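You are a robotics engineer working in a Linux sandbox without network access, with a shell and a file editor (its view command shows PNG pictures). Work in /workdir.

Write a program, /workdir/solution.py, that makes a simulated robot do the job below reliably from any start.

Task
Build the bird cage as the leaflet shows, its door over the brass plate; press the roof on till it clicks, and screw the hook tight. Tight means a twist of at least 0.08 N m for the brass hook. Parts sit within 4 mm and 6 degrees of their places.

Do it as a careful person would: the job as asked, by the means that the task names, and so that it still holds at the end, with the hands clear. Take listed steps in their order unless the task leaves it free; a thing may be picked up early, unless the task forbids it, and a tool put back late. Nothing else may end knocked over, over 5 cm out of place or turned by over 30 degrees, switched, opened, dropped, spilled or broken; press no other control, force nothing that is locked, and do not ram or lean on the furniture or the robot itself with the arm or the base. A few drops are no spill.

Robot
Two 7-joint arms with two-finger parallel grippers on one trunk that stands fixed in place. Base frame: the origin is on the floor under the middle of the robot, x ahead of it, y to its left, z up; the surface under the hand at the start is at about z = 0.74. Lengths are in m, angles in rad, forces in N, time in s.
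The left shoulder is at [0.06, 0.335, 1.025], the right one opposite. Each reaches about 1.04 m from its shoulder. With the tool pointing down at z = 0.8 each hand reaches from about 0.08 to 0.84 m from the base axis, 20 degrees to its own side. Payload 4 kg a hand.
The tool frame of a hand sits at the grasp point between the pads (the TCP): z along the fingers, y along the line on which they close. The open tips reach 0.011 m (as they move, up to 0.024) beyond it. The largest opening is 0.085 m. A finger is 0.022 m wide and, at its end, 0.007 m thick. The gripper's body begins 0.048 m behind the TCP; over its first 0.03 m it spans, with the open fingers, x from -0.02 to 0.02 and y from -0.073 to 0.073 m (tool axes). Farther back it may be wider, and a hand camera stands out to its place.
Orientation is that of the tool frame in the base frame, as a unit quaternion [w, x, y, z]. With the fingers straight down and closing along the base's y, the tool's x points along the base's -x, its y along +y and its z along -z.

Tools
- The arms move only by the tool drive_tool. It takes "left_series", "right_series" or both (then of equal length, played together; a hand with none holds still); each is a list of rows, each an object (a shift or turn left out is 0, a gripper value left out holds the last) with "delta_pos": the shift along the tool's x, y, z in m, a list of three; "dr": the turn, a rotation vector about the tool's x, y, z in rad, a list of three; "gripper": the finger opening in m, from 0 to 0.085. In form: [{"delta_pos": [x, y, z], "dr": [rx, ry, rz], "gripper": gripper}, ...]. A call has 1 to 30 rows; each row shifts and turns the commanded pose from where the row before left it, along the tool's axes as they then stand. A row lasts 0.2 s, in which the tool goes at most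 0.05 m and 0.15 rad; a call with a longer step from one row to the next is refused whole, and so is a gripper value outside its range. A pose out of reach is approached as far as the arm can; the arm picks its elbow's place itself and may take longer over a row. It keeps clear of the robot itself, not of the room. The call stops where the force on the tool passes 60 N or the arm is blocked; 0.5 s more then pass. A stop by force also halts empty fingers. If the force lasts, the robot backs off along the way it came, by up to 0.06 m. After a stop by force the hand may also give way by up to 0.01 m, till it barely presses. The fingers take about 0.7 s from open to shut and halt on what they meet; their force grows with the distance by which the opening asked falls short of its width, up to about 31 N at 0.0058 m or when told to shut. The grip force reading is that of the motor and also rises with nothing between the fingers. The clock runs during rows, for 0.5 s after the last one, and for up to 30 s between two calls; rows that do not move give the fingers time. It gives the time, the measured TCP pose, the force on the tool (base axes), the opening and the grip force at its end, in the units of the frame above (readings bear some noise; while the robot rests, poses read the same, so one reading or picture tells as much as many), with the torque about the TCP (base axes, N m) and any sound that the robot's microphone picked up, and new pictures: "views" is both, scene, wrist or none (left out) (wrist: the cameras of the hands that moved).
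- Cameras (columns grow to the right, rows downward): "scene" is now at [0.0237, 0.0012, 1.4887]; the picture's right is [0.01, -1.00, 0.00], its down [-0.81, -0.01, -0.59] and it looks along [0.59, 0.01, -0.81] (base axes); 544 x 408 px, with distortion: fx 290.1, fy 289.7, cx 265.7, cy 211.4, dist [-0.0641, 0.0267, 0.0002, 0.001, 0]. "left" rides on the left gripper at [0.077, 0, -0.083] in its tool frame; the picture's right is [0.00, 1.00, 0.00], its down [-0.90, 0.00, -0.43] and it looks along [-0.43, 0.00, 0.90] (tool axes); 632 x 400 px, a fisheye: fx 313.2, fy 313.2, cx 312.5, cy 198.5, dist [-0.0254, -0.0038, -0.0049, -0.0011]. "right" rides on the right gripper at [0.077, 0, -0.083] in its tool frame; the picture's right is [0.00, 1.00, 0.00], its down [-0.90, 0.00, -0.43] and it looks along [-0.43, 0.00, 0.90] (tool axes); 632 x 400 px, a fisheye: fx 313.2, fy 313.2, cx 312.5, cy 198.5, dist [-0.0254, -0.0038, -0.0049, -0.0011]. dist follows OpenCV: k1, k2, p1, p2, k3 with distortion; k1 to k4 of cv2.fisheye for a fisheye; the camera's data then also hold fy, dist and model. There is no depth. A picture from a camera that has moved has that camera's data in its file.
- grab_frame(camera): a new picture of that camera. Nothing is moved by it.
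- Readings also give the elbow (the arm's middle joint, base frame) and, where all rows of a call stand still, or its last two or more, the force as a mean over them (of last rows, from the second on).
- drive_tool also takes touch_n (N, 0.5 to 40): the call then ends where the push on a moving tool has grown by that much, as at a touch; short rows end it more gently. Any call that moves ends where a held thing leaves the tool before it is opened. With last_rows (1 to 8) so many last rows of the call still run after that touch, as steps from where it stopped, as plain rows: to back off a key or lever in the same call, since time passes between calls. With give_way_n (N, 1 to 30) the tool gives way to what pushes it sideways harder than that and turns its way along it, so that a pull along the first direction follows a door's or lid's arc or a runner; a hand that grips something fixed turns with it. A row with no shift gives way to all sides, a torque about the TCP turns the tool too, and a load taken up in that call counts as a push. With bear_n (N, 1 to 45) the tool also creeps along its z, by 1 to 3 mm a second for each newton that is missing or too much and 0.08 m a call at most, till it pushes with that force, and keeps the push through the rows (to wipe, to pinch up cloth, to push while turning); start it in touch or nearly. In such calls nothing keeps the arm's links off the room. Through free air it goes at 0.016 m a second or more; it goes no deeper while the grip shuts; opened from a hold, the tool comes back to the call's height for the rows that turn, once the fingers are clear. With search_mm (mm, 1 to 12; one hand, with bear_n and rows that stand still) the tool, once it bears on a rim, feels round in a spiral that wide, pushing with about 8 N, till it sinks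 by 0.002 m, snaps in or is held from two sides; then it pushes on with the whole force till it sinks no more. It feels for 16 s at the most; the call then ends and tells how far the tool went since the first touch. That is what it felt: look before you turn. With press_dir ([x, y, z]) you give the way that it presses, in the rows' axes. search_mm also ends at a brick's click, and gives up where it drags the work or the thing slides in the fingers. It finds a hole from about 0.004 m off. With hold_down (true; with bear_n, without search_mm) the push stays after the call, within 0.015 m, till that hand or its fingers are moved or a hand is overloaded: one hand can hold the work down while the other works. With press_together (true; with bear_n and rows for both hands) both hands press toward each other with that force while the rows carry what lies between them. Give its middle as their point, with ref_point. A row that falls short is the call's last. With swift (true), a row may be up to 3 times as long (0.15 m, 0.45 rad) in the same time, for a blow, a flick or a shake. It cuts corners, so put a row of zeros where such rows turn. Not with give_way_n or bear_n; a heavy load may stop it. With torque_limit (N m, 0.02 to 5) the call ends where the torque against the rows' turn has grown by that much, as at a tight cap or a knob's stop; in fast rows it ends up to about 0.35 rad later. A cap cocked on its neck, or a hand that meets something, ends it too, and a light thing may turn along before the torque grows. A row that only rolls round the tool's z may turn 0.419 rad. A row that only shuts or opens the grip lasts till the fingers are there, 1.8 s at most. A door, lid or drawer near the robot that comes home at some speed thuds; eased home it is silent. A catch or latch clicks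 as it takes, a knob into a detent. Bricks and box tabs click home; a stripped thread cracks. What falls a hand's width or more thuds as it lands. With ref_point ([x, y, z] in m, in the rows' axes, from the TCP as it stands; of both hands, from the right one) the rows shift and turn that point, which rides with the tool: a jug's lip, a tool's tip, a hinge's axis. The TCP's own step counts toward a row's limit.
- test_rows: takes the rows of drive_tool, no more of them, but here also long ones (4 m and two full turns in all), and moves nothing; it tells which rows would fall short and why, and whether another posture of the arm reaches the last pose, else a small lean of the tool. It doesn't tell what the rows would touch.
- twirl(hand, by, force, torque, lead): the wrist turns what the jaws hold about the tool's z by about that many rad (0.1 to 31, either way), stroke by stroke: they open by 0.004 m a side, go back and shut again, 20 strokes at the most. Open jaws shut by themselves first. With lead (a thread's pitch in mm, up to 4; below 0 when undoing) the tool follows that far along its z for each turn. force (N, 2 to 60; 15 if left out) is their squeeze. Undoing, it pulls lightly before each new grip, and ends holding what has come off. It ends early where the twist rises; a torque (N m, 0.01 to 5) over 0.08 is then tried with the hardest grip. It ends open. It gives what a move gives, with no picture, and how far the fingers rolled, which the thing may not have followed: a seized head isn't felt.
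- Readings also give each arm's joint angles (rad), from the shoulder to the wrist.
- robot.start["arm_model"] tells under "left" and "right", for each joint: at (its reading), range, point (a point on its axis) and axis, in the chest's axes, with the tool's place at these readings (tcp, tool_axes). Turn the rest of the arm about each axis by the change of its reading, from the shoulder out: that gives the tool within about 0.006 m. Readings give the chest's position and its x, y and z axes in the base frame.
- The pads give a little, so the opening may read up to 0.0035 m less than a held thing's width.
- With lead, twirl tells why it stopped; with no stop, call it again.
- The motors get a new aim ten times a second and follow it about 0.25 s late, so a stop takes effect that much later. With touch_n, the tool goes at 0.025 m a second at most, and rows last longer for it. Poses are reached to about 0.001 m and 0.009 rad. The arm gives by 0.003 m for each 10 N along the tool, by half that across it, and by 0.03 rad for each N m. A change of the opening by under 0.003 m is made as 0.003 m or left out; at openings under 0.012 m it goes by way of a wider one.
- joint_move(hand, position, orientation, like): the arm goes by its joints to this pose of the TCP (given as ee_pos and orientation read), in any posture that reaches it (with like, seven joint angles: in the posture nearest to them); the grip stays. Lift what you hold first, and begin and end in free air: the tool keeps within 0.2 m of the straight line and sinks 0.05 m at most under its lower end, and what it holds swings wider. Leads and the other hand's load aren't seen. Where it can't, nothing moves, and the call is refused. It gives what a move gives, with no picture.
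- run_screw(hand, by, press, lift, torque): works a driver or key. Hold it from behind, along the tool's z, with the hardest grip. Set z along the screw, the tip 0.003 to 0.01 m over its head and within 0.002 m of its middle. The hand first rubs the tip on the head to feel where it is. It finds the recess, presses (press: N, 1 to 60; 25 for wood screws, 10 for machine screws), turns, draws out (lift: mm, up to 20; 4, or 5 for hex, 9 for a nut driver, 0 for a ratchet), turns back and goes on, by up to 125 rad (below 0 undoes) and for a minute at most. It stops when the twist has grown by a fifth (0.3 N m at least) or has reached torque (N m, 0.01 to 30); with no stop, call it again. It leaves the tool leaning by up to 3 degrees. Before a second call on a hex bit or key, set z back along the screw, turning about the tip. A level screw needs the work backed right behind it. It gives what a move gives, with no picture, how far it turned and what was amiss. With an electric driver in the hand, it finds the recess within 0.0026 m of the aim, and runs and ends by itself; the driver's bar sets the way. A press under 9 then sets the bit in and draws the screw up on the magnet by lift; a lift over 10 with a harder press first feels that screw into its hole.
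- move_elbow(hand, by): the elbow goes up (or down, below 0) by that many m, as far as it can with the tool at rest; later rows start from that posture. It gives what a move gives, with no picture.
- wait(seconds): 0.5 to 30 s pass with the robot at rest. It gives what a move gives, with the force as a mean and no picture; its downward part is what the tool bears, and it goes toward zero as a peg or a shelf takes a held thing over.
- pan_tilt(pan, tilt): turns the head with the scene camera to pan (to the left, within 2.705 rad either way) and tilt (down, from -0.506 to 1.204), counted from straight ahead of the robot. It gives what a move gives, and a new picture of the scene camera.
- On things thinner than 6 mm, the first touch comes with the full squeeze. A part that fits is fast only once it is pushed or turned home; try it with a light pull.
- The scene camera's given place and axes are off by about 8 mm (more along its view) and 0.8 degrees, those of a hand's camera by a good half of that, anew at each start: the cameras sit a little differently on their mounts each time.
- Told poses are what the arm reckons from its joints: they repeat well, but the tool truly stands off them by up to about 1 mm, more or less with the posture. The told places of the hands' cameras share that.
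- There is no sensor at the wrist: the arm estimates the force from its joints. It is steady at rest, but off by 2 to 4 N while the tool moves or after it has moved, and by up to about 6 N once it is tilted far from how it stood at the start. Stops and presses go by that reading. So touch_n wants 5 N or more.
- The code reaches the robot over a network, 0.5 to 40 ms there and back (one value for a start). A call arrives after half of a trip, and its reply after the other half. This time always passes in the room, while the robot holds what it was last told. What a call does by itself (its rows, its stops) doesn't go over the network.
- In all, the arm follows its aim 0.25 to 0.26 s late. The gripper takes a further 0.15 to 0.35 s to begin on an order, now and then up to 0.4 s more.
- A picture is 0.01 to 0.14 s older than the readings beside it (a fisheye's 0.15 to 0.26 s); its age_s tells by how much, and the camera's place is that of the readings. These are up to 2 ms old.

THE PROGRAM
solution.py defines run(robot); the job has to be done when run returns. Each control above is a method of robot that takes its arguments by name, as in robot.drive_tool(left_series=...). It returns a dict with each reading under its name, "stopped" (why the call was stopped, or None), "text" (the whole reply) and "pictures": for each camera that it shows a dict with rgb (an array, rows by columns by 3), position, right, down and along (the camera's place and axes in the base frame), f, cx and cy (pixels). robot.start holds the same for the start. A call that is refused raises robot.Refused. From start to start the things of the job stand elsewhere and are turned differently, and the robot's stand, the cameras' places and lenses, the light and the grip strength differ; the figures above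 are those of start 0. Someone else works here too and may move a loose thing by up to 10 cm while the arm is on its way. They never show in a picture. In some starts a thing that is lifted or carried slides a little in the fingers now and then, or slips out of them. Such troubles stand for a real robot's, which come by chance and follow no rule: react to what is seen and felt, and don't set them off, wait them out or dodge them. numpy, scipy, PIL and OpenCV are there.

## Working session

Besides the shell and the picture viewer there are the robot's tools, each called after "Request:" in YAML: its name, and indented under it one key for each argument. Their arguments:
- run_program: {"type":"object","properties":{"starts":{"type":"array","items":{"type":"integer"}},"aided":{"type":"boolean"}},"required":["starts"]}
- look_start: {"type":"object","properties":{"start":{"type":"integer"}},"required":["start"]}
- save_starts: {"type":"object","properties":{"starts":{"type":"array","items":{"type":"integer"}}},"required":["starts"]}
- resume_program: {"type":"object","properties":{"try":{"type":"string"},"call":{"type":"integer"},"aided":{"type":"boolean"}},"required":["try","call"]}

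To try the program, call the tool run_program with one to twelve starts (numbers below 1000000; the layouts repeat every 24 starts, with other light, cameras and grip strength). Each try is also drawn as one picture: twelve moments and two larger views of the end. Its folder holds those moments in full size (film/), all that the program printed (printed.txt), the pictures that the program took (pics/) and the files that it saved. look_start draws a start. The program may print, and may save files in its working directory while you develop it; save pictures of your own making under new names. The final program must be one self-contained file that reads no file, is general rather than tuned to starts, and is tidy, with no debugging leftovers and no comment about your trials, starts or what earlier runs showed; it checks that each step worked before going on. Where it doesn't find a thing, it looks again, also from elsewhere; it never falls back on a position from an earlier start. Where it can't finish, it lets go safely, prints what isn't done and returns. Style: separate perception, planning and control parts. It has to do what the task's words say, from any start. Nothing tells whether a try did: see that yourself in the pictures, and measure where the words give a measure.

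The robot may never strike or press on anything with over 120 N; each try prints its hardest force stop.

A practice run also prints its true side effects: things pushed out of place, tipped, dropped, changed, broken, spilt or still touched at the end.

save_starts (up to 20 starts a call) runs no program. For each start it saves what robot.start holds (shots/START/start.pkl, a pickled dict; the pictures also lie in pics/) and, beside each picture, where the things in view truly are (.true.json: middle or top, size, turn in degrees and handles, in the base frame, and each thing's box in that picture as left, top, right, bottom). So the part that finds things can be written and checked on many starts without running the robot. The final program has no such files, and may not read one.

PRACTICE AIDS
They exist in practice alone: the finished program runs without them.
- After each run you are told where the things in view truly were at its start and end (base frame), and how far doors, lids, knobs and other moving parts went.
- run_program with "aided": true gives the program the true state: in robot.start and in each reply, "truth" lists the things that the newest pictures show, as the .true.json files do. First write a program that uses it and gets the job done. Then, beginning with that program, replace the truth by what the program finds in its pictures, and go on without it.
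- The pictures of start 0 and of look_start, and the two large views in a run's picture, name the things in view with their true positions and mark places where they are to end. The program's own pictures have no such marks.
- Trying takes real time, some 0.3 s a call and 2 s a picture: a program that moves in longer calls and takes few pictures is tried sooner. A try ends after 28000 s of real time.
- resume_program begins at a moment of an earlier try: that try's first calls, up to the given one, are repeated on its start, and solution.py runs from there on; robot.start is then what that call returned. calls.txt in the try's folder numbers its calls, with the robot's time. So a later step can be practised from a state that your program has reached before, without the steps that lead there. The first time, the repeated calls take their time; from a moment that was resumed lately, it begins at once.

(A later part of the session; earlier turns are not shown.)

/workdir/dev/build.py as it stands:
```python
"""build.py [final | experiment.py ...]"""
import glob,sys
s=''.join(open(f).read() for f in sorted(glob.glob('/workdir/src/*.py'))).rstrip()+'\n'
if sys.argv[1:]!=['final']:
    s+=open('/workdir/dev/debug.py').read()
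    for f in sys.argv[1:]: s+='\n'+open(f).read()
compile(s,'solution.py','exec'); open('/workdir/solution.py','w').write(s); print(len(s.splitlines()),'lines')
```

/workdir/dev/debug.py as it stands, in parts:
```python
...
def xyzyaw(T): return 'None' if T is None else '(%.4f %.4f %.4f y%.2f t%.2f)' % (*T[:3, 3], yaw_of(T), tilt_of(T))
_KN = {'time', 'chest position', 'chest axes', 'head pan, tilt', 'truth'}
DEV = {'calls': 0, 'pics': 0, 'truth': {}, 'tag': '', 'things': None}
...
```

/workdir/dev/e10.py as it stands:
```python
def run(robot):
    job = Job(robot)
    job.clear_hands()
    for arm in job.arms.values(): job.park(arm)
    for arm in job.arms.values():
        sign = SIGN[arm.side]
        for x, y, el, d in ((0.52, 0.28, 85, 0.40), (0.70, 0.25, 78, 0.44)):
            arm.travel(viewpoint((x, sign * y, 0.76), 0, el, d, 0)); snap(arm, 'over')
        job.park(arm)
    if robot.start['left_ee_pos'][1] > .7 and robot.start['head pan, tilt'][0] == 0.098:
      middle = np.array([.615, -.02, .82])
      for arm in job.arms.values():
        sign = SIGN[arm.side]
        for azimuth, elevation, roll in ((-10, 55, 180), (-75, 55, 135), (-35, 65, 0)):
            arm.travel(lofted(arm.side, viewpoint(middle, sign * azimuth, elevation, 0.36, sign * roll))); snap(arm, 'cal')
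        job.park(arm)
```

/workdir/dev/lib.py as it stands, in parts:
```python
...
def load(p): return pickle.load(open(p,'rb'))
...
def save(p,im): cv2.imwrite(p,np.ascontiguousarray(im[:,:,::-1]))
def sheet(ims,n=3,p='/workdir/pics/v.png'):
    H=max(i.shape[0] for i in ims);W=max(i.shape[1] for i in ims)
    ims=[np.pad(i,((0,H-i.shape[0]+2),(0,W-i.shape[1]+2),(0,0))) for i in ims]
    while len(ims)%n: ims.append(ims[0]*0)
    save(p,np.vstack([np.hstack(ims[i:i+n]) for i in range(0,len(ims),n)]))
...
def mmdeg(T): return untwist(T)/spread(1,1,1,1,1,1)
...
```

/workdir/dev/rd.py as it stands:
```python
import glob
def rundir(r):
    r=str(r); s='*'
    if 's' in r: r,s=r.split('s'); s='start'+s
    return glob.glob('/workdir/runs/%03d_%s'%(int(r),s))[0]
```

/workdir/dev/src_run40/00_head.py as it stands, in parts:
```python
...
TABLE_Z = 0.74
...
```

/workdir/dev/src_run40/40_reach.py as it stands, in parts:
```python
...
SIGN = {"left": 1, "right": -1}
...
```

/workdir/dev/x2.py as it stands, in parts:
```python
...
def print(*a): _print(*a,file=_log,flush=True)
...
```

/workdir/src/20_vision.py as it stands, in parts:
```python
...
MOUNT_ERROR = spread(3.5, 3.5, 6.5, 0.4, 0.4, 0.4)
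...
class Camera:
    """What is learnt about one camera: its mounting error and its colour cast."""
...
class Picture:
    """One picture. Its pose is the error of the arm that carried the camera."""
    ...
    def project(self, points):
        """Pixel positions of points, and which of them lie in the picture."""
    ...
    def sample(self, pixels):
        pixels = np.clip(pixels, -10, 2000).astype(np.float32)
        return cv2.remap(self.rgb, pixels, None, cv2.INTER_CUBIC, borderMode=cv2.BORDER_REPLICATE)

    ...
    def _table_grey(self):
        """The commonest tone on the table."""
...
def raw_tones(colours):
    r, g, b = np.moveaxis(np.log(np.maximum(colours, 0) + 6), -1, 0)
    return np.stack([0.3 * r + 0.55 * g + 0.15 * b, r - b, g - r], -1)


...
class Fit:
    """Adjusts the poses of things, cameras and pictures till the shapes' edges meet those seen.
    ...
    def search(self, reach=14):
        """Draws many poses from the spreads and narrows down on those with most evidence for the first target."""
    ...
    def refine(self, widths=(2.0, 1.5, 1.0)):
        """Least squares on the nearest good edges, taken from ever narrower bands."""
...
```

```bash
cd /workdir/dev; cat > cs.py <<'E'
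"""camera statistics over saved starts"""
from lib import *
rows=[]
for d in sorted(glob.glob('/workdir/shots/*'),key=lambda p:int(p.split('/')[-1])):
    st=int(d.split('/')[-1]); S=load(d+'/start.pkl')
    for h in SIGN:
        cam=Camera(h); P=Picture(S['pictures'][h],cam,S[h+'_gripper_width'])
        x, y = np.meshgrid(np.arange(0.44, 1.0, 0.006), np.arange(-0.58, 0.54, 0.006))
        px,ins=P.project(np.dstack([x, y, np.full_like(x, TABLE_Z)]))
        if ins.sum()<1500: print('few',st,h,ins.sum()); continue
        g=P._table_grey(); t=raw_tones(P.sample(px)); tab=ins&(abs(t[...,1:]-g[1:]).max(2)<0.1)
        grey=P.rgb.mean(2); hf=grey-cv2.GaussianBlur(grey,(0,0),1.5); q=px[tab].round().astype(int); noise=1.48*np.median(abs(hf[q[:,1],q[:,0]]))/np.median(grey[q[:,1],q[:,0]])
        g1=np.hypot(*np.gradient(cv2.GaussianBlur(grey,(0,0),0.5))); g2=np.hypot(*np.gradient(cv2.GaussianBlur(grey,(0,0),2.0))); m=g2>np.percentile(g2,98)
        sharp=g1[m].mean()/g2[m].mean()
        cam.grey=g; fit=Fit([P], [], [], {cam: MOUNT_ERROR}, fingers=True).search(40).search(24).search(10).refine()
        sup=np.concatenate(fit.found).mean()
        rows.append([st,h=='right',*g,noise*100,sharp,(P.rgb.max(2)>250)[ins.any()*slice(None) if 0 else slice(None)].mean()*100,*mmdeg(cam.pose),sup,P.data['f'],S[h+'_ee_pos'][1]])
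R=np.array(rows,float); np.save('cs.npy',R)
names='lum r-b g-r noise% sharp sat% mx my mz rx ry rz padsup f y'.split()
for i,n in enumerate(names):
    c=R[:,2+i]; o=np.argsort(c); f=lambda k:'%d%s:%.2f'%(R[k,0],'lr'[int(R[k,1])],c[k])
    print('%-7s med %.2f sd %.2f low'%(n,np.median(c),c.std()),' '.join(map(f,o[:4])),'high',' '.join(map(f,o[::-1][:4])))
E
OMP_NUM_THREADS=1 timeout 560 python3 cs.py
```

```text
lum     med 4.31 sd 0.21 low 270r:3.44 269l:3.76 251l:3.76 222l:3.77 high 290r:4.68 121l:4.66 294l:4.65 127l:4.64
r-b     med -0.18 sd 0.08 low 222l:-0.56 126l:-0.53 7l:-0.45 6r:-0.41 high 175l:-0.00 121l:-0.00 243r:-0.02 153l:-0.03
g-r     med 0.10 sd 0.04 low 175l:0.00 243r:0.01 289r:0.02 121l:0.02 high 126l:0.25 7l:0.21 6r:0.21 222l:0.20
noise%  med 2.15 sd 0.82 low 264l:1.01 197l:1.04 271r:1.14 201r:1.15 high 270r:5.38 289l:4.72 269r:4.71 245l:4.23
sharp   med 1.79 sd 0.12 low 197l:1.53 193r:1.54 9r:1.54 198l:1.55 high 168r:2.14 106r:2.12 289r:2.09 225r:2.07
sat%    med 0.00 sd 2.44 low 1l:0.00 2r:0.00 3r:0.00 7r:0.00 high 219l:21.27 127l:17.32 223l:11.71 177l:10.53
mx      med 0.34 sd 2.71 low 268l:-7.38 2l:-5.96 173l:-5.69 273l:-5.62 high 11r:8.59 267l:7.24 216l:6.64 131l:6.17
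my      med 0.34 sd 2.50 low 1r:-5.85 297r:-5.74 202r:-5.12 106l:-4.84 high 203l:6.28 265l:6.01 105r:5.95 131r:5.89
mz      med 0.28 sd 5.35 low 8r:-11.20 144r:-10.83 218l:-10.80 174r:-10.79 high 174l:16.50 129r:14.66 170l:12.42 9r:11.45
rx      med -0.03 sd 0.13 low 202l:-0.62 145l:-0.36 267r:-0.35 171l:-0.34 high 241l:0.30 294l:0.29 174l:0.25 297r:0.20
ry      med 0.06 sd 0.23 low 203l:-0.58 171l:-0.51 121r:-0.47 153r:-0.46 high 194l:0.65 224r:0.50 193r:0.47 126r:0.47
rz      med -0.01 sd 0.24 low 290r:-0.84 10r:-0.69 196l:-0.54 123l:-0.51 high 288l:0.75 169l:0.73 244r:0.60 272r:0.60
padsup  med 0.91 sd 0.08 low 222l:0.46 170l:0.55 130l:0.58 128l:0.66 high 224l:0.99 175l:0.98 121l:0.98 241l:0.97
f       med 313.20 sd 0.00 low 0l:313.20 0r:313.20 1l:313.20 1r:313.20 high 299r:313.20 299l:313.20 298r:313.20 298l:313.20
y       med 0.01 sd 0.34 low 272r:-0.30 176r:-0.29 150r:-0.29 174r:-0.29 high 7l:0.75 5l:0.74 172l:0.74 4l:0.74
```

```bash
cd /workdir/dev && cat > a.py <<'E'
from lib import *
ims=[]
for st,h in [(270,'right'),(269,'left'),(222,'left'),(126,'left'),(289,'left'),(197,'left'),(174,'left'),(170,'left'),(130,'left')]:
    S=load(f'/workdir/shots/{st}/start.pkl'); im=S['pictures'][h]['rgb'].copy(); cv2.putText(im,f'{st} {h}',(250,20),0,.7,(255,255,0),2); ims.append(cv2.resize(im,None,fx=.8,fy=.8,interpolation=cv2.INTER_AREA))
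sheet(ims,3)
R=np.load('cs.npy')
P=[]
for d in glob.glob('/workdir/shots/*'):
    S=load(d+'/start.pkl'); P.append([int(d.split('/')[-1])%24,*S['left_ee_pos'],*S['right_ee_pos'],*S['chest position']])
P=np.array(P)
for l in range(12):
    q=P[P[:,0]==l]; print(l,q.min(0)[1:].round(2),q.max(0)[1:].round(2))
E
OMP_NUM_THREADS=1 python3 a.py
```

```text
0 [ 0.32  0.16  1.    0.42 -0.27  1.01 -0.   -0.    1.02] [ 0.52  0.73  1.15  0.5  -0.16  1.1   0.    0.    1.02]
1 [ 0.32  0.17  1.01  0.42 -0.28  1.03 -0.   -0.    1.02] [ 0.51  0.64  1.13  0.49 -0.17  1.1   0.    0.    1.02]
2 [ 0.32  0.18  1.02  0.41 -0.28  1.01 -0.   -0.    1.02] [ 0.51  0.64  1.14  0.5  -0.16  1.09  0.    0.    1.02]
3 [ 0.31  0.18  1.    0.42 -0.25  1.02 -0.   -0.    1.02] [ 0.51  0.57  1.18  0.51 -0.14  1.1   0.    0.    1.02]
4 [ 0.32  0.2   1.    0.41 -0.27  1.01 -0.   -0.    1.02] [ 0.51  0.74  1.19  0.51 -0.15  1.08  0.    0.    1.02]
5 [ 0.31  0.2   1.    0.41 -0.24  1.   -0.   -0.    1.02] [ 0.51  0.74  1.18  0.51 -0.14  1.09  0.    0.    1.02]
6 [ 0.33  0.17  1.    0.43 -0.29  1.   -0.   -0.    1.02] [ 0.51  0.63  1.17  0.5  -0.17  1.1   0.    0.    1.02]
7 [ 0.31  0.18  1.    0.41 -0.25  1.   -0.   -0.    1.02] [ 0.5   0.75  1.17  0.52 -0.14  1.09  0.    0.    1.02]
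8 [ 0.32  0.19  1.03  0.42 -0.3   1.   -0.   -0.    1.02] [ 0.53  0.64  1.16  0.5  -0.17  1.1   0.    0.    1.02]
9 [ 0.31  0.22  1.03  0.41 -0.26  1.   -0.   -0.    1.02] [ 0.5   0.57  1.2   0.52 -0.15  1.11  0.    0.    1.02]
10 [ 0.32  0.2   1.03  0.41 -0.28  1.   -0.   -0.    1.02] [ 0.5   0.64  1.18  0.5  -0.16  1.1   0.    0.    1.02]
11 [ 0.32  0.18  1.01  0.42 -0.23  1.   -0.   -0.    1.02] [ 0.51  0.74  1.18  0.51 -0.14  1.1   0.    0.    1.02]
```

View /workdir/pics/v.png

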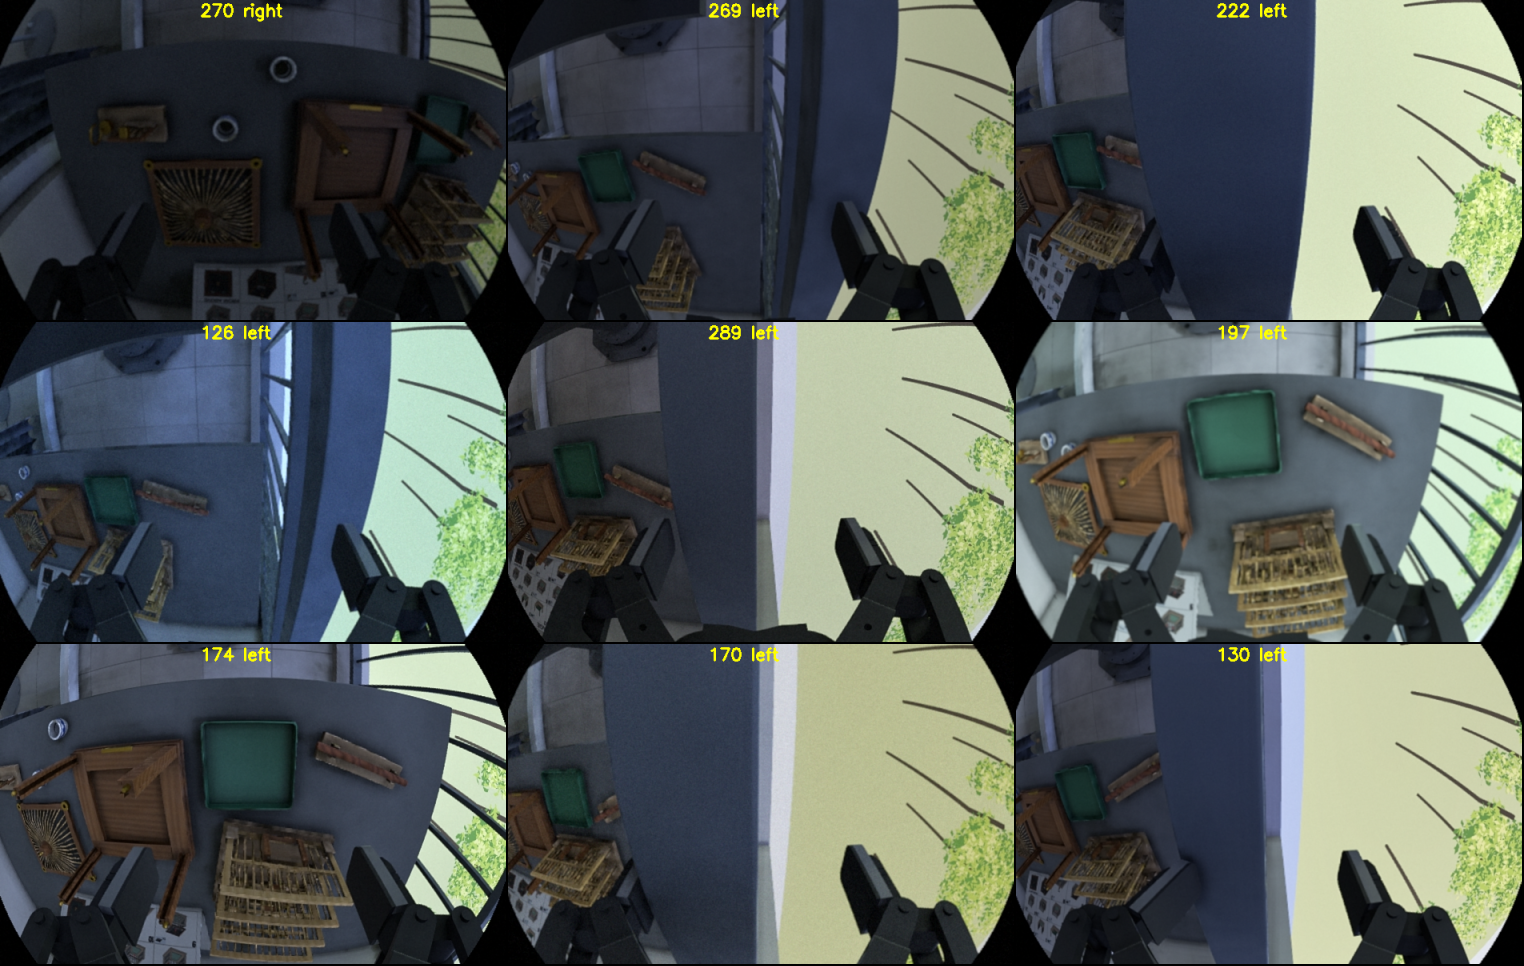

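```bash
cd /workdir && python3 dev/build.py && cp -r src dev/src_run41
```

```text
2536 lines
```

Request:
run_program:
  starts: [98,270,197,174,126,269,289,193,168,268,267,129]
  aided: true

```text
start 98: the program ran to its end; ended at 1460 s after 647 calls; force stops 0; side effects: none; picture: runs/046_start98/film.png
truly, at the start (base frame, m): side grille middle [0.713, 0.21, 0.832], turned -91.0 degrees; side grille middle [0.768, 0.209, 0.832], turned -91.0 degrees; back grille middle [0.837, 0.207, 0.832], turned -91.0 degrees; front grille middle [0.652, 0.211, 0.832], turned -91.0 degrees; sliding door middle [0.503, -0.381, 0.794], turned -85.0 degrees; floor pan middle [0.533, 0.192, 0.751], turned -93.0 degrees; wooden perch middle [0.539, 0.378, 0.772], turned -66.0 degrees; seed cup middle [0.542, -0.197, 0.755], turned -92.0 degrees; seed cup middle [0.461, -0.15, 0.755], turned -70.0 degrees; cage roof middle [0.701, -0.264, 0.771], turned -90.0 degrees; brass hook middle [0.518, -0.45, 0.79], turned 5.0 degrees; door holder middle [0.514, -0.405, 0.761], turned -85.0 degrees; cage frame middle [0.615, -0.02, 0.834], turned -90.0 degrees; perch holder middle [0.539, 0.378, 0.757], turned -66.0 degrees
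truly, at the end (base frame, m): side grille middle [0.616, -0.107, 0.844], turned 0.0 degrees; side grille middle [0.615, 0.068, 0.844], turned -180.0 degrees; back grille middle [0.69, -0.02, 0.844], turned 90.0 degrees; front grille middle [0.515, -0.02, 0.844], turned -90.0 degrees; sliding door middle [0.505, -0.02, 0.822], turned -90.0 degrees; floor pan middle [0.615, -0.02, 0.769], turned -90.0 degrees; wooden perch middle [0.616, -0.02, 0.846], turned -90.0 degrees; seed cup middle [0.685, 0.023, 0.857], turned -175.0 degrees; seed cup middle [0.686, -0.063, 0.857], turned -38.0 degrees; cage roof middle [0.615, -0.02, 0.952], turned -90.0 degrees; brass hook middle [0.615, -0.02, 1.004], turned 2.0 degrees; door holder middle [0.514, -0.405, 0.761], turned -85.0 degrees; perch holder middle [0.539, 0.378, 0.757], turned -66.0 degrees
The floor pan is in place.
The first side grille is in place.
The second side grille is in place.
The back grille is in place.
The first seed cup is in place.
The second seed cup is in place.
The perch is in place.
The front grille is in place.
The sliding door is in place.
The roof is in place.
The hook is in place.
The cage is built, the roof has clicked and the hook is tight.

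start 270: the program ran to its end; ended at 1569 s after 650 calls; force stops 0; side effects: none; picture: runs/046_start270/film.png
truly, at the start (base frame, m): side grille middle [0.733, 0.233, 0.832], turned -101.0 degrees; side grille middle [0.787, 0.222, 0.832], turned -101.0 degrees; back grille middle [0.854, 0.209, 0.832], turned -101.0 degrees; front grille middle [0.673, 0.245, 0.832], turned -101.0 degrees; sliding door middle [0.535, -0.385, 0.794], turned -92.0 degrees; floor pan middle [0.55, 0.19, 0.751], turned -90.0 degrees; wooden perch middle [0.539, 0.373, 0.772], turned -108.0 degrees; seed cup middle [0.46, -0.158, 0.755], turned -93.0 degrees; seed cup middle [0.552, -0.244, 0.755], turned -124.0 degrees; cage roof middle [0.72, -0.292, 0.771], turned -89.0 degrees; brass hook middle [0.541, -0.456, 0.79], turned -2.0 degrees; door holder middle [0.543, -0.411, 0.761], turned -92.0 degrees; cage frame middle [0.615, -0.02, 0.834], turned -90.0 degrees
truly, at the end (base frame, m): side grille middle [0.616, -0.108, 0.844], turned 0.0 degrees; side grille middle [0.616, 0.068, 0.844], turned -180.0 degrees; back grille middle [0.69, -0.02, 0.844], turned 90.0 degrees; front grille middle [0.515, -0.02, 0.844], turned -90.0 degrees; sliding door middle [0.505, -0.021, 0.822], turned -90.0 degrees; floor pan middle [0.615, -0.02, 0.769], turned -90.0 degrees; wooden perch middle [0.615, -0.02, 0.846], turned -90.0 degrees; seed cup middle [0.685, 0.023, 0.857], turned 177.0 degrees; seed cup middle [0.686, -0.063, 0.857], turned -125.0 degrees; cage roof middle [0.615, -0.02, 0.952], turned -90.0 degrees; brass hook middle [0.615, -0.02, 1.004], turned 2.0 degrees; perch holder middle [0.54, 0.373, 0.757], turned -108.0 degrees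; door holder middle [0.543, -0.41, 0.761], turned -93.0 degrees
The floor pan is in place.
The first side grille is in place.
The second side grille is in place.
The back grille is in place.
The first seed cup is in place.
The second seed cup is in place.
The perch is in place.
The front grille is in place.
The sliding door is in place.
The roof is in place.
The hook is in place.
The cage is built, the roof has clicked and the hook is tight.

start 197: the program ran to its end; ended at 1630 s after 720 calls; force stops 0; side effects: none; picture: runs/046_start197/film.png
truly, at the start (base frame, m): side grille middle [0.751, 0.284, 0.832], turned -79.0 degrees; side grille middle [0.805, 0.294, 0.832], turned -79.0 degrees; back grille middle [0.872, 0.307, 0.832], turned -79.0 degrees; front grille middle [0.69, 0.272, 0.832], turned -79.0 degrees; sliding door middle [0.513, -0.331, 0.794], turned -93.0 degrees; floor pan middle [0.517, 0.188, 0.751], turned -84.0 degrees; wooden perch middle [0.5, 0.38, 0.772], turned -115.0 degrees; seed cup middle [0.53, -0.178, 0.755], turned -87.0 degrees; seed cup middle [0.497, -0.255, 0.755], turned -94.0 degrees; cage roof middle [0.706, -0.275, 0.771], turned -96.0 degrees; brass hook middle [0.519, -0.401, 0.79], turned -3.0 degrees; door holder middle [0.521, -0.356, 0.761], turned -93.0 degrees; perch holder middle [0.5, 0.38, 0.757], turned -115.0 degrees; cage frame middle [0.615, -0.02, 0.834], turned -90.0 degrees; grille holder middle [0.779, 0.289, 0.765], turned -79.0 degrees
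truly, at the end (base frame, m): side grille middle [0.616, -0.107, 0.844], turned 0.0 degrees; side grille middle [0.615, 0.069, 0.844], turned -180.0 degrees; back grille middle [0.689, -0.02, 0.844], turned 90.0 degrees; front grille middle [0.515, -0.02, 0.844], turned -90.0 degrees; sliding door middle [0.504, -0.019, 0.822], turned -90.0 degrees; floor pan middle [0.615, -0.02, 0.769], turned -90.0 degrees; wooden perch middle [0.615, -0.02, 0.846], turned -90.0 degrees; seed cup middle [0.685, -0.063, 0.857], turned 135.0 degrees; seed cup middle [0.685, 0.022, 0.857], turned -3.0 degrees; cage roof middle [0.615, -0.02, 0.952], turned -90.0 degrees; brass hook middle [0.615, -0.02, 1.004], turned 0.0 degrees; perch holder middle [0.5, 0.38, 0.757], turned -115.0 degrees; door holder middle [0.521, -0.356, 0.761], turned -93.0 degrees
The floor pan is in place.
The first side grille is in place.
The second side grille is in place.
The back grille is in place.
The first seed cup is in place.
The second seed cup is in place.
Trouble: the perch is not where it was.
Trouble: the perch is not where it was.
The perch is in place.
The front grille is in place.
The sliding door is in place.
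The roof is in place.
The hook is in place.
The cage is built, the roof has clicked and the hook is tight.

start 174: the program ran to its end; ended at 1548 s after 695 calls; force stops 0; side effects: none; picture: runs/046_start174/film.png
truly, at the start (base frame, m): side grille middle [0.733, 0.233, 0.832], turned -101.0 degrees; side grille middle [0.787, 0.222, 0.832], turned -101.0 degrees; back grille middle [0.854, 0.209, 0.832], turned -101.0 degrees; front grille middle [0.673, 0.245, 0.832], turned -101.0 degrees; sliding door middle [0.535, -0.385, 0.794], turned -92.0 degrees; floor pan middle [0.55, 0.19, 0.751], turned -90.0 degrees; wooden perch middle [0.539, 0.373, 0.772], turned -108.0 degrees; seed cup middle [0.46, -0.158, 0.755], turned -93.0 degrees; seed cup middle [0.552, -0.244, 0.755], turned -124.0 degrees; cage roof middle [0.72, -0.292, 0.771], turned -89.0 degrees; brass hook middle [0.541, -0.456, 0.79], turned -2.0 degrees; door holder middle [0.543, -0.411, 0.761], turned -92.0 degrees; perch holder middle [0.539, 0.373, 0.757], turned -108.0 degrees; cage frame middle [0.615, -0.02, 0.834], turned -90.0 degrees; grille holder middle [0.761, 0.228, 0.765], turned -101.0 degrees
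truly, at the end (base frame, m): side grille middle [0.615, -0.108, 0.844], turned 0.0 degrees; side grille middle [0.616, 0.068, 0.844], turned 180.0 degrees; back grille middle [0.69, -0.02, 0.844], turned 90.0 degrees; front grille middle [0.515, -0.019, 0.844], turned -90.0 degrees; sliding door middle [0.505, -0.019, 0.822], turned -90.0 degrees; floor pan middle [0.615, -0.019, 0.769], turned -90.0 degrees; wooden perch middle [0.616, -0.02, 0.846], turned -90.0 degrees; seed cup middle [0.685, -0.063, 0.857], turned -64.0 degrees; seed cup middle [0.685, 0.023, 0.857], turned -81.0 degrees; cage roof middle [0.615, -0.02, 0.952], turned -90.0 degrees; brass hook middle [0.615, -0.02, 1.004], turned 2.0 degrees; perch holder middle [0.539, 0.373, 0.757], turned -108.0 degrees; door holder middle [0.542, -0.41, 0.761], turned -93.0 degrees
The floor pan is in place.
The first side grille is in place.
The second side grille is in place.
The back grille is in place.
The first seed cup is in place.
The second seed cup is in place.
The perch is in place.
The front grille is in place.
The sliding door is in place.
The roof is in place.
The hook is in place.
The cage is built, the roof has clicked and the hook is tight.

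start 126: the program ran to its end; ended at 1466 s after 635 calls; force stops 0; side effects: none; picture: runs/046_start126/film.png
truly, at the start (base frame, m): side grille middle [0.733, 0.233, 0.832], turned -101.0 degrees; side grille middle [0.787, 0.222, 0.832], turned -101.0 degrees; back grille middle [0.854, 0.209, 0.832], turned -101.0 degrees; front grille middle [0.673, 0.245, 0.832], turned -101.0 degrees; sliding door middle [0.535, -0.385, 0.794], turned -92.0 degrees; floor pan middle [0.55, 0.19, 0.751], turned -90.0 degrees; wooden perch middle [0.539, 0.373, 0.772], turned -108.0 degrees; seed cup middle [0.46, -0.158, 0.755], turned -93.0 degrees; seed cup middle [0.552, -0.244, 0.755], turned -124.0 degrees; cage roof middle [0.72, -0.292, 0.771], turned -89.0 degrees; brass hook middle [0.541, -0.456, 0.79], turned -2.0 degrees; door holder middle [0.543, -0.411, 0.761], turned -92.0 degrees; cage frame middle [0.615, -0.02, 0.834], turned -90.0 degrees
truly, at the end (base frame, m): side grille middle [0.615, -0.108, 0.844], turned 0.0 degrees; side grille middle [0.615, 0.068, 0.844], turned 180.0 degrees; back grille middle [0.69, -0.021, 0.844], turned 90.0 degrees; front grille middle [0.515, -0.02, 0.844], turned -90.0 degrees; sliding door middle [0.506, -0.02, 0.822], turned -90.0 degrees; floor pan middle [0.615, -0.019, 0.769], turned -90.0 degrees; wooden perch middle [0.615, -0.019, 0.846], turned -90.0 degrees; seed cup middle [0.685, 0.023, 0.857], turned 168.0 degrees; seed cup middle [0.686, -0.064, 0.857], turned -123.0 degrees; cage roof middle [0.615, -0.02, 0.952], turned -90.0 degrees; brass hook middle [0.615, -0.02, 1.004], turned 2.0 degrees; perch holder middle [0.539, 0.373, 0.757], turned -108.0 degrees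; door holder middle [0.543, -0.411, 0.761], turned -93.0 degrees
The floor pan is in place.
The first side grille is in place.
The second side grille is in place.
The back grille is in place.
The first seed cup is in place.
The second seed cup is in place.
The perch is in place.
The front grille is in place.
The sliding door is in place.
The roof is in place.
The hook is in place.
The cage is built, the roof has clicked and the hook is tight.

start 269: the program ran to its end; ended at 1469 s after 651 calls; force stops 0; side effects: none; picture: runs/046_start269/film.png
truly, at the start (base frame, m): side grille middle [0.751, 0.284, 0.832], turned -79.0 degrees; side grille middle [0.805, 0.294, 0.832], turned -79.0 degrees; back grille middle [0.872, 0.307, 0.832], turned -79.0 degrees; front grille middle [0.69, 0.272, 0.832], turned -79.0 degrees; sliding door middle [0.513, -0.331, 0.794], turned -93.0 degrees; floor pan middle [0.517, 0.188, 0.751], turned -84.0 degrees; wooden perch middle [0.5, 0.38, 0.772], turned -115.0 degrees; seed cup middle [0.53, -0.178, 0.755], turned -87.0 degrees; seed cup middle [0.497, -0.255, 0.755], turned -94.0 degrees; cage roof middle [0.706, -0.275, 0.771], turned -96.0 degrees; brass hook middle [0.519, -0.401, 0.79], turned -3.0 degrees; door holder middle [0.521, -0.356, 0.761], turned -93.0 degrees; cage frame middle [0.615, -0.02, 0.834], turned -90.0 degrees
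truly, at the end (base frame, m): side grille middle [0.616, -0.108, 0.844], turned 0.0 degrees; side grille middle [0.616, 0.068, 0.844], turned -180.0 degrees; back grille middle [0.69, -0.02, 0.844], turned 90.0 degrees; front grille middle [0.515, -0.019, 0.844], turned -90.0 degrees; sliding door middle [0.505, -0.02, 0.822], turned -90.0 degrees; floor pan middle [0.616, -0.02, 0.769], turned -90.0 degrees; wooden perch middle [0.616, -0.019, 0.846], turned -90.0 degrees; seed cup middle [0.685, 0.022, 0.857], turned -175.0 degrees; seed cup middle [0.686, -0.064, 0.857], turned -44.0 degrees; cage roof middle [0.615, -0.02, 0.952], turned -90.0 degrees; brass hook middle [0.615, -0.02, 1.004], turned 1.0 degrees; perch holder middle [0.5, 0.38, 0.757], turned -115.0 degrees; door holder middle [0.52, -0.355, 0.761], turned -93.0 degrees
The floor pan is in place.
The first side grille is in place.
The second side grille is in place.
The back grille is in place.
The first seed cup is in place.
The second seed cup is in place.
The perch is in place.
The front grille is in place.
The sliding door is in place.
The roof is in place.
The hook is in place.
The cage is built, the roof has clicked and the hook is tight.

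start 289: the program ran to its end; ended at 1517 s after 663 calls; force stops 0; side effects: none; picture: runs/046_start289/film.png
truly, at the start (base frame, m): side grille middle [0.735, 0.238, 0.832], turned -88.0 degrees; side grille middle [0.79, 0.24, 0.832], turned -88.0 degrees; back grille middle [0.858, 0.242, 0.832], turned -88.0 degrees; front grille middle [0.673, 0.235, 0.832], turned -88.0 degrees; sliding door middle [0.547, -0.389, 0.794], turned -108.0 degrees; floor pan middle [0.532, 0.204, 0.751], turned -90.0 degrees; wooden perch middle [0.574, 0.389, 0.772], turned -115.0 degrees; seed cup middle [0.467, -0.152, 0.755], turned -68.0 degrees; seed cup middle [0.573, -0.213, 0.755], turned -71.0 degrees; cage roof middle [0.72, -0.28, 0.771], turned -90.0 degrees; brass hook middle [0.534, -0.458, 0.79], turned -18.0 degrees; cage frame middle [0.615, -0.02, 0.834], turned -90.0 degrees; door holder middle [0.548, -0.415, 0.761], turned -108.0 degrees
truly, at the end (base frame, m): side grille middle [0.616, -0.107, 0.844], turned 0.0 degrees; side grille middle [0.615, 0.068, 0.844], turned -180.0 degrees; back grille middle [0.69, -0.02, 0.844], turned 90.0 degrees; front grille middle [0.515, -0.02, 0.844], turned -90.0 degrees; sliding door middle [0.505, -0.02, 0.822], turned -90.0 degrees; floor pan middle [0.614, -0.019, 0.769], turned -90.0 degrees; wooden perch middle [0.616, -0.02, 0.846], turned -90.0 degrees; seed cup middle [0.685, -0.062, 0.857], turned -48.0 degrees; seed cup middle [0.685, 0.023, 0.857], turned -160.0 degrees; cage roof middle [0.615, -0.02, 0.952], turned -90.0 degrees; brass hook middle [0.615, -0.02, 1.004], turned 3.0 degrees; door holder middle [0.548, -0.416, 0.761], turned -107.0 degrees
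The floor pan is in place.
The first side grille is in place.
The second side grille is in place.
The back grille is in place.
Trouble: the first seed cup is not where it was.
The first seed cup is in place.
The second seed cup is in place.
The perch is in place.
The front grille is in place.
The sliding door is in place.
The roof is in place.
The hook is in place.
The cage is built, the roof has clicked and the hook is tight.

start 193: the program ran to its end; ended at 1551 s after 645 calls; force stops 0; side effects: none; picture: runs/046_start193/film.png
truly, at the start (base frame, m): side grille middle [0.735, 0.238, 0.832], turned -88.0 degrees; side grille middle [0.79, 0.24, 0.832], turned -88.0 degrees; back grille middle [0.858, 0.242, 0.832], turned -88.0 degrees; front grille middle [0.673, 0.235, 0.832], turned -88.0 degrees; sliding door middle [0.547, -0.389, 0.794], turned -108.0 degrees; floor pan middle [0.532, 0.204, 0.751], turned -90.0 degrees; wooden perch middle [0.574, 0.389, 0.772], turned -115.0 degrees; seed cup middle [0.467, -0.152, 0.755], turned -68.0 degrees; seed cup middle [0.573, -0.213, 0.755], turned -71.0 degrees; cage roof middle [0.72, -0.28, 0.771], turned -90.0 degrees; brass hook middle [0.534, -0.458, 0.79], turned -18.0 degrees; perch holder middle [0.574, 0.389, 0.757], turned -115.0 degrees; door holder middle [0.548, -0.415, 0.761], turned -108.0 degrees; cage frame middle [0.615, -0.02, 0.834], turned -90.0 degrees; grille holder middle [0.763, 0.239, 0.765], turned -88.0 degrees
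truly, at the end (base frame, m): side grille middle [0.615, -0.108, 0.844], turned 0.0 degrees; side grille middle [0.616, 0.067, 0.844], turned -180.0 degrees; back grille middle [0.69, -0.02, 0.844], turned 90.0 degrees; front grille middle [0.515, -0.02, 0.844], turned -90.0 degrees; sliding door middle [0.505, -0.02, 0.822], turned -90.0 degrees; floor pan middle [0.615, -0.02, 0.769], turned -90.0 degrees; wooden perch middle [0.615, -0.019, 0.846], turned -90.0 degrees; seed cup middle [0.685, -0.063, 0.857], turned -48.0 degrees; seed cup middle [0.685, 0.023, 0.857], turned -150.0 degrees; cage roof middle [0.615, -0.02, 0.952], turned -90.0 degrees; brass hook middle [0.615, -0.02, 1.004], turned 1.0 degrees; door holder middle [0.548, -0.415, 0.761], turned -108.0 degrees
The floor pan is in place.
The first side grille is in place.
The second side grille is in place.
The back grille is in place.
The first seed cup is in place.
The second seed cup is in place.
The perch is in place.
The front grille is in place.
The sliding door is in place.
The roof is in place.
The hook is in place.
The cage is built, the roof has clicked and the hook is tight.

start 168: the program ran to its end; ended at 1457 s after 654 calls; force stops 0; side effects: none; picture: runs/046_start168/film.png
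truly, at the start (base frame, m): side grille middle [0.72, 0.22, 0.832], turned -92.0 degrees; side grille middle [0.775, 0.218, 0.832], turned -92.0 degrees; back grille middle [0.844, 0.216, 0.832], turned -92.0 degrees; front grille middle [0.659, 0.222, 0.832], turned -92.0 degrees; sliding door middle [0.466, -0.299, 0.794], turned -90.0 degrees; floor pan middle [0.557, 0.195, 0.751], turned -89.0 degrees; wooden perch middle [0.511, 0.378, 0.772], turned -86.0 degrees; seed cup middle [0.48, -0.171, 0.755], turned -105.0 degrees; seed cup middle [0.55, -0.269, 0.755], turned -101.0 degrees; cage roof middle [0.728, -0.295, 0.771], turned -78.0 degrees; brass hook middle [0.476, -0.369, 0.79], turned 0.0 degrees; perch holder middle [0.511, 0.378, 0.757], turned -86.0 degrees; cage frame middle [0.615, -0.02, 0.834], turned -90.0 degrees; grille holder middle [0.748, 0.219, 0.765], turned -92.0 degrees; door holder middle [0.475, -0.324, 0.761], turned -90.0 degrees
truly, at the end (base frame, m): side grille middle [0.616, -0.108, 0.844], turned 0.0 degrees; side grille middle [0.615, 0.068, 0.844], turned -180.0 degrees; back grille middle [0.689, -0.02, 0.844], turned 90.0 degrees; front grille middle [0.515, -0.02, 0.844], turned -90.0 degrees; sliding door middle [0.505, -0.02, 0.822], turned -90.0 degrees; floor pan middle [0.614, -0.02, 0.769], turned -90.0 degrees; wooden perch middle [0.616, -0.02, 0.846], turned -89.0 degrees; seed cup middle [0.685, 0.022, 0.857], turned 158.0 degrees; seed cup middle [0.685, -0.063, 0.857], turned 138.0 degrees; cage roof middle [0.615, -0.02, 0.952], turned -90.0 degrees; brass hook middle [0.615, -0.02, 1.004], turned 2.0 degrees; door holder middle [0.475, -0.324, 0.761], turned -90.0 degrees; perch holder middle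 [0.511, 0.378, 0.757], turned -86.0 degrees
The floor pan is in place.
The first side grille is in place.
The second side grille is in place.
The back grille is in place.
The first seed cup is in place.
The second seed cup is in place.
The perch is in place.
The front grille is in place.
The sliding door is in place.
The roof is in place.
The hook is in place.
The cage is built, the roof has clicked and the hook is tight.

start 268: the program ran to its end; ended at 1473 s after 644 calls; force stops 0; side effects: none; picture: runs/046_start268/film.png
truly, at the start (base frame, m): side grille middle [0.767, 0.283, 0.832], turned -108.0 degrees; side grille middle [0.819, 0.266, 0.832], turned -108.0 degrees; back grille middle [0.884, 0.246, 0.832], turned -108.0 degrees; front grille middle [0.708, 0.302, 0.832], turned -108.0 degrees; sliding door middle [0.465, -0.344, 0.794], turned -94.0 degrees; floor pan middle [0.532, 0.179, 0.751], turned -90.0 degrees; wooden perch middle [0.514, 0.388, 0.772], turned -101.0 degrees; seed cup middle [0.468, -0.116, 0.755], turned -91.0 degrees; seed cup middle [0.481, -0.211, 0.755], turned -68.0 degrees; cage roof middle [0.703, -0.267, 0.771], turned -82.0 degrees; brass hook middle [0.47, -0.414, 0.79], turned -4.0 degrees; door holder middle [0.473, -0.369, 0.761], turned -94.0 degrees; cage frame middle [0.615, -0.02, 0.834], turned -90.0 degrees
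truly, at the end (base frame, m): side grille middle [0.615, -0.107, 0.844], turned 0.0 degrees; side grille middle [0.616, 0.069, 0.844], turned -180.0 degrees; back grille middle [0.69, -0.019, 0.844], turned 90.0 degrees; front grille middle [0.515, -0.019, 0.844], turned -90.0 degrees; sliding door middle [0.505, -0.019, 0.822], turned -90.0 degrees; floor pan middle [0.615, -0.018, 0.769], turned -90.0 degrees; wooden perch middle [0.615, -0.02, 0.846], turned -90.0 degrees; seed cup middle [0.685, 0.024, 0.857], turned -22.0 degrees; seed cup middle [0.685, -0.062, 0.857], turned -40.0 degrees; cage roof middle [0.615, -0.02, 0.952], turned -90.0 degrees; brass hook middle [0.615, -0.02, 1.004], turned 3.0 degrees; door holder middle [0.473, -0.37, 0.761], turned -94.0 degrees; perch holder middle [0.514, 0.388, 0.757], turned -101.0 degrees
The floor pan is in place.
The first side grille is in place.
The second side grille is in place.
The back grille is in place.
The first seed cup is in place.
The second seed cup is in place.
The perch is in place.
The front grille is in place.
The sliding door is in place.
The roof is in place.
The hook is in place.
The cage is built, the roof has clicked and the hook is tight.

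start 267: the program ran to its end; ended at 1540 s after 708 calls; force stops 0; side effects: none; picture: runs/046_start267/film.png
truly, at the start (base frame, m): side grille middle [0.752, 0.228, 0.832], turned -83.0 degrees; side grille middle [0.806, 0.235, 0.832], turned -83.0 degrees; back grille middle [0.874, 0.243, 0.832], turned -83.0 degrees; front grille middle [0.69, 0.221, 0.832], turned -83.0 degrees; sliding door middle [0.49, -0.328, 0.794], turned -97.0 degrees; floor pan middle [0.545, 0.191, 0.751], turned -80.0 degrees; wooden perch middle [0.506, 0.38, 0.772], turned -74.0 degrees; seed cup middle [0.538, -0.191, 0.755], turned -88.0 degrees; seed cup middle [0.466, -0.14, 0.755], turned -93.0 degrees; cage roof middle [0.722, -0.27, 0.771], turned -97.0 degrees; brass hook middle [0.491, -0.399, 0.79], turned -7.0 degrees; perch holder middle [0.506, 0.38, 0.757], turned -74.0 degrees; door holder middle [0.496, -0.354, 0.761], turned -97.0 degrees; cage frame middle [0.615, -0.02, 0.834], turned -90.0 degrees; grille holder middle [0.779, 0.232, 0.765], turned -83.0 degrees
truly, at the end (base frame, m): side grille middle [0.616, -0.109, 0.844], turned 0.0 degrees; side grille middle [0.614, 0.068, 0.844], turned -180.0 degrees; back grille middle [0.689, -0.021, 0.844], turned 90.0 degrees; front grille middle [0.514, -0.022, 0.844], turned -90.0 degrees; sliding door middle [0.504, -0.021, 0.822], turned -90.0 degrees; floor pan middle [0.614, -0.02, 0.769], turned -90.0 degrees; wooden perch middle [0.615, -0.021, 0.846], turned -90.0 degrees; seed cup middle [0.684, 0.022, 0.857], turned -168.0 degrees; seed cup middle [0.686, -0.064, 0.857], turned -64.0 degrees; cage roof middle [0.615, -0.02, 0.952], turned -89.0 degrees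; brass hook middle [0.615, -0.02, 1.004], turned 3.0 degrees; door holder middle [0.496, -0.355, 0.761], turned -97.0 degrees; perch holder middle [0.506, 0.38, 0.757], turned -74.0 degrees
The floor pan is in place.
The first side grille is in place.
The second side grille is in place.
The back grille is in place.
The first seed cup is in place.
The second seed cup is in place.
The perch is in place.
The front grille is in place.
The sliding door is in place.
The roof is in place.
The hook is in place.
The cage is built, the roof has clicked and the hook is tight.

start 129: the program ran to its end; ended at 1488 s after 677 calls; force stops 0; side effects: none; picture: runs/046_start129/film.png
truly, at the start (base frame, m): side grille middle [0.746, 0.266, 0.832], turned -63.0 degrees; side grille middle [0.796, 0.29, 0.832], turned -63.0 degrees; back grille middle [0.857, 0.321, 0.832], turned -63.0 degrees; front grille middle [0.691, 0.238, 0.832], turned -63.0 degrees; sliding door middle [0.466, -0.34, 0.794], turned -83.0 degrees; floor pan middle [0.526, 0.187, 0.751], turned -80.0 degrees; wooden perch middle [0.531, 0.378, 0.772], turned -70.0 degrees; seed cup middle [0.486, -0.167, 0.755], turned -68.0 degrees; seed cup middle [0.459, -0.24, 0.755], turned -93.0 degrees; cage roof middle [0.705, -0.288, 0.771], turned -88.0 degrees; brass hook middle [0.484, -0.408, 0.79], turned 7.0 degrees; cage frame middle [0.615, -0.02, 0.834], turned -90.0 degrees; door holder middle [0.478, -0.364, 0.761], turned -83.0 degrees; perch holder middle [0.531, 0.378, 0.757], turned -70.0 degrees; grille holder middle [0.772, 0.278, 0.765], turned -63.0 degrees
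truly, at the end (base frame, m): side grille middle [0.615, -0.107, 0.844], turned 0.0 degrees; side grille middle [0.615, 0.069, 0.844], turned -180.0 degrees; back grille middle [0.689, -0.019, 0.844], turned 90.0 degrees; front grille middle [0.515, -0.019, 0.844], turned -90.0 degrees; sliding door middle [0.505, -0.019, 0.822], turned -90.0 degrees; floor pan middle [0.615, -0.018, 0.769], turned -90.0 degrees; wooden perch middle [0.615, -0.019, 0.846], turned -90.0 degrees; seed cup middle [0.684, -0.062, 0.857], turned 145.0 degrees; seed cup middle [0.685, 0.024, 0.857], turned 5.0 degrees; cage roof middle [0.615, -0.019, 0.952], turned -90.0 degrees; brass hook middle [0.615, -0.019, 1.004], turned 3.0 degrees; door holder middle [0.478, -0.364, 0.761], turned -83.0 degrees; perch holder middle [0.531, 0.378, 0.757], turned -70.0 degrees
The floor pan is in place.
The first side grille is in place.
The second side grille is in place.
The back grille is in place.
The first seed cup is in place.
The second seed cup is in place.
The perch is in place.
The front grille is in place.
The sliding door is in place.
The roof is in place.
The hook is in place.
The cage is built, the roof has clicked and the hook is tight.
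```

```bash
cd /workdir; for r in 046_start289 040_start81 040_start72; do echo $r; grep -B4 -A0 'TROUBLE' runs/$r/log.txt | grep -v '  #' | cut -c1-150; grep 'FIND .*cup' runs/$r/log.txt; done; echo; n=$(grep -n '== run perch' runs/046_start197/log.txt | head -1 | cut -d: -f1); tail -n +$n runs/046_start197/log.txt | grep -v '  #' | awk '/FIT perch:/{printf "%s ",$2; next} {print}' | grep -v 'FIND [^p]' | cut -c1-330 | head -30
```

```text
046_start289
     FIT first seed cup:0.89 | first seed cup [-0.3 -0.8  0.   0.   0.  -0. ] n 42
     FIT first seed cup:0.00 | first seed cup [0.  0.1 0.  0.  0.  0. ] n 92
TROUBLE the first seed cup is not where it was #304
     FIND first seed cup 1 (0.5744 -0.2129 0.7400 y0.95 t0.00) 1.4s
     FIND second seed cup 1 (0.4675 -0.1525 0.7400 y0.19 t0.00) 1.4s
     FIND first seed cup 1 (0.5057 -0.2059 0.7400 y-0.59 t0.00) 1.5s
     FIND second seed cup 1 (0.4671 -0.1524 0.7400 y0.23 t0.00) 1.4s
040_start81
     FIT first seed cup:0.89 | first seed cup [-0.5  1.4  0.   0.   0.   0.1] n 42
     FIT first seed cup:0.00 | first seed cup [-0.5  0.4  0.   0.   0.   0. ] n 95
TROUBLE the first seed cup is not where it was #315
     FIND first seed cup 1 (0.4878 -0.1678 0.7400 y-3.79 t0.00) 1.3s
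     FIND second seed cup 1 (0.4609 -0.2406 0.7400 y0.33 t0.00) 1.3s
     FIND first seed cup 0 (0.4873 -0.1664 0.7400 y-3.74 t0.00) 1.3s
     FIND second seed cup 1 (0.4598 -0.2409 0.7400 y0.35 t0.00) 1.3s
     FIND first seed cup 1 (0.4468 -0.1354 0.7400 y-2.84 t0.00) 2.2s
     FIND second seed cup 1 (0.4594 -0.2400 0.7400 y1.48 t0.00) 2.1s
040_start72
     FIT second seed cup:0.90 | second seed cup [ 1.2 -0.6  0.   0.   0.  -0. ] n 45
     FIT second seed cup:0.00 | second seed cup [-0.1  0.1  0.   0.   0.   0. ] n 112
TROUBLE the second seed cup is not where it was #357
     FIND first seed cup 1 (0.5499 -0.2687 0.7400 y-0.49 t0.00) 1.4s
     FIND second seed cup 1 (0.4782 -0.1699 0.7400 y-0.10 t0.00) 1.4s
     FIND second seed cup 1 (0.5330 -0.2092 0.7400 y1.60 t0.00) 1.4s

== run perch left cost 0.9 
     FIT perch holder:0.62 | perch holder [ 0.9 -1.7  0.   0.   0.   0.1] n 192
perch:0.19 perch:0.19 perch:0.21 perch:0.21 perch:0.22 perch:0.23 perch:0.24 perch:0.25 perch:0.33 perch:0.30 perch:0.18 perch:0.17 perch:0.10 perch:0.11 perch:0.12 perch:0.10 perch:0.09      FIT perch holder:0.91 | perch holder [ 0.2  0.5  0.   0.   0.  -0.1] n 96
TROUBLE the perch is not where it was #393
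== find_again
     FIND perch holder 2 (0.4993 0.3778 0.7400 y64.69 t0.00) 2.7s
== run perch left cost 0.8 
     FIT perch holder:0.55 | perch holder [ 1.5 -1.3  0.   0.   0.   0.4] n 191
perch:0.13 perch:0.13 perch:0.10 perch:0.14 perch:0.15 perch:0.15 perch:0.22 perch:0.18 perch:0.26 perch:0.19 perch:0.15 perch:0.17 perch:0.17 perch:0.13 perch:0.11 perch:0.11 perch:0.11      FIT perch holder:0.87 | perch holder [ 0.2 -0.5  0.   0.   0.  -0.1] n 96
TROUBLE the perch is not where it was #414
== find_again
     FIND perch holder 2 (0.5007 0.3786 0.7400 y64.96 t0.00) 2.6s
== run perch left cost 0.8 
     FIT perch holder:0.69 | perch holder [ 0.5 -0.3  0.   0.   0.   0.1] n 194
perch:0.28 perch:0.30 perch:0.32 perch:0.31 perch:0.31 perch:0.34 perch:0.36 perch:0.39 perch:0.47 perch:0.43 perch:0.32 perch:0.33 perch:0.30 perch:0.28 perch:0.23 perch:0.23 perch:0.22      FIT perch holder:0.92 | perch holder [ 0.2 -0.4  0.   0.   0.  -0.1] n 96
     FIT perch holder:0.79 | perch holder [-0.6  1.1  0.   0.   0.  -0.1] n 184
perch:0.40 perch:0.41 perch:0.38 perch:0.44 perch:0.47 perch:0.49 perch:0.54 perch:0.54 perch:0.59 perch:0.58 perch:0.52 perch:0.51 perch:0.53 perch:0.47 perch:0.49 perch:0.45 perch:0.44      FIT perch holder:0.90 | perch holder [0.5 0.1 0.  0.  0.  0.1] n 94
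== lift perch 
== carry_over perch 
perch:0.83      HOLD [-0.6  0.1  2.1  0.   0.8 -0.1] 0.1s
     FIT cage frame:0.65/0.83 | cage frame [ 0.6 -1.5  0.   0.   0.  -0. ] n 432
perch:0.81/0.89      HOLD [-0.1  0.1  1.   0.   0.2 -0. ] 2.1s
     BRING [1.7  0.22 1.44 0.12 0.32 0.1 ]
     ENDCOST 0.1
     ENDCOST 0.1
== insert perch 
     FIT cage frame:0.62/0.80 | cage frame [0.2 0.2 0.  0.  0.  0. ] n 372
perch:0.72/0.70      HOLD [0.2 0.1 1.4 0.  0.1 0. ] 2.1s
     BRING [ 0.08 -0.16 11.14  0.12 -0.02 -0.03]
     FIT cage frame:0.57/0.79 | cage frame [-0.1 -0.2  0.   0.   0.  -0.1] n 350
```

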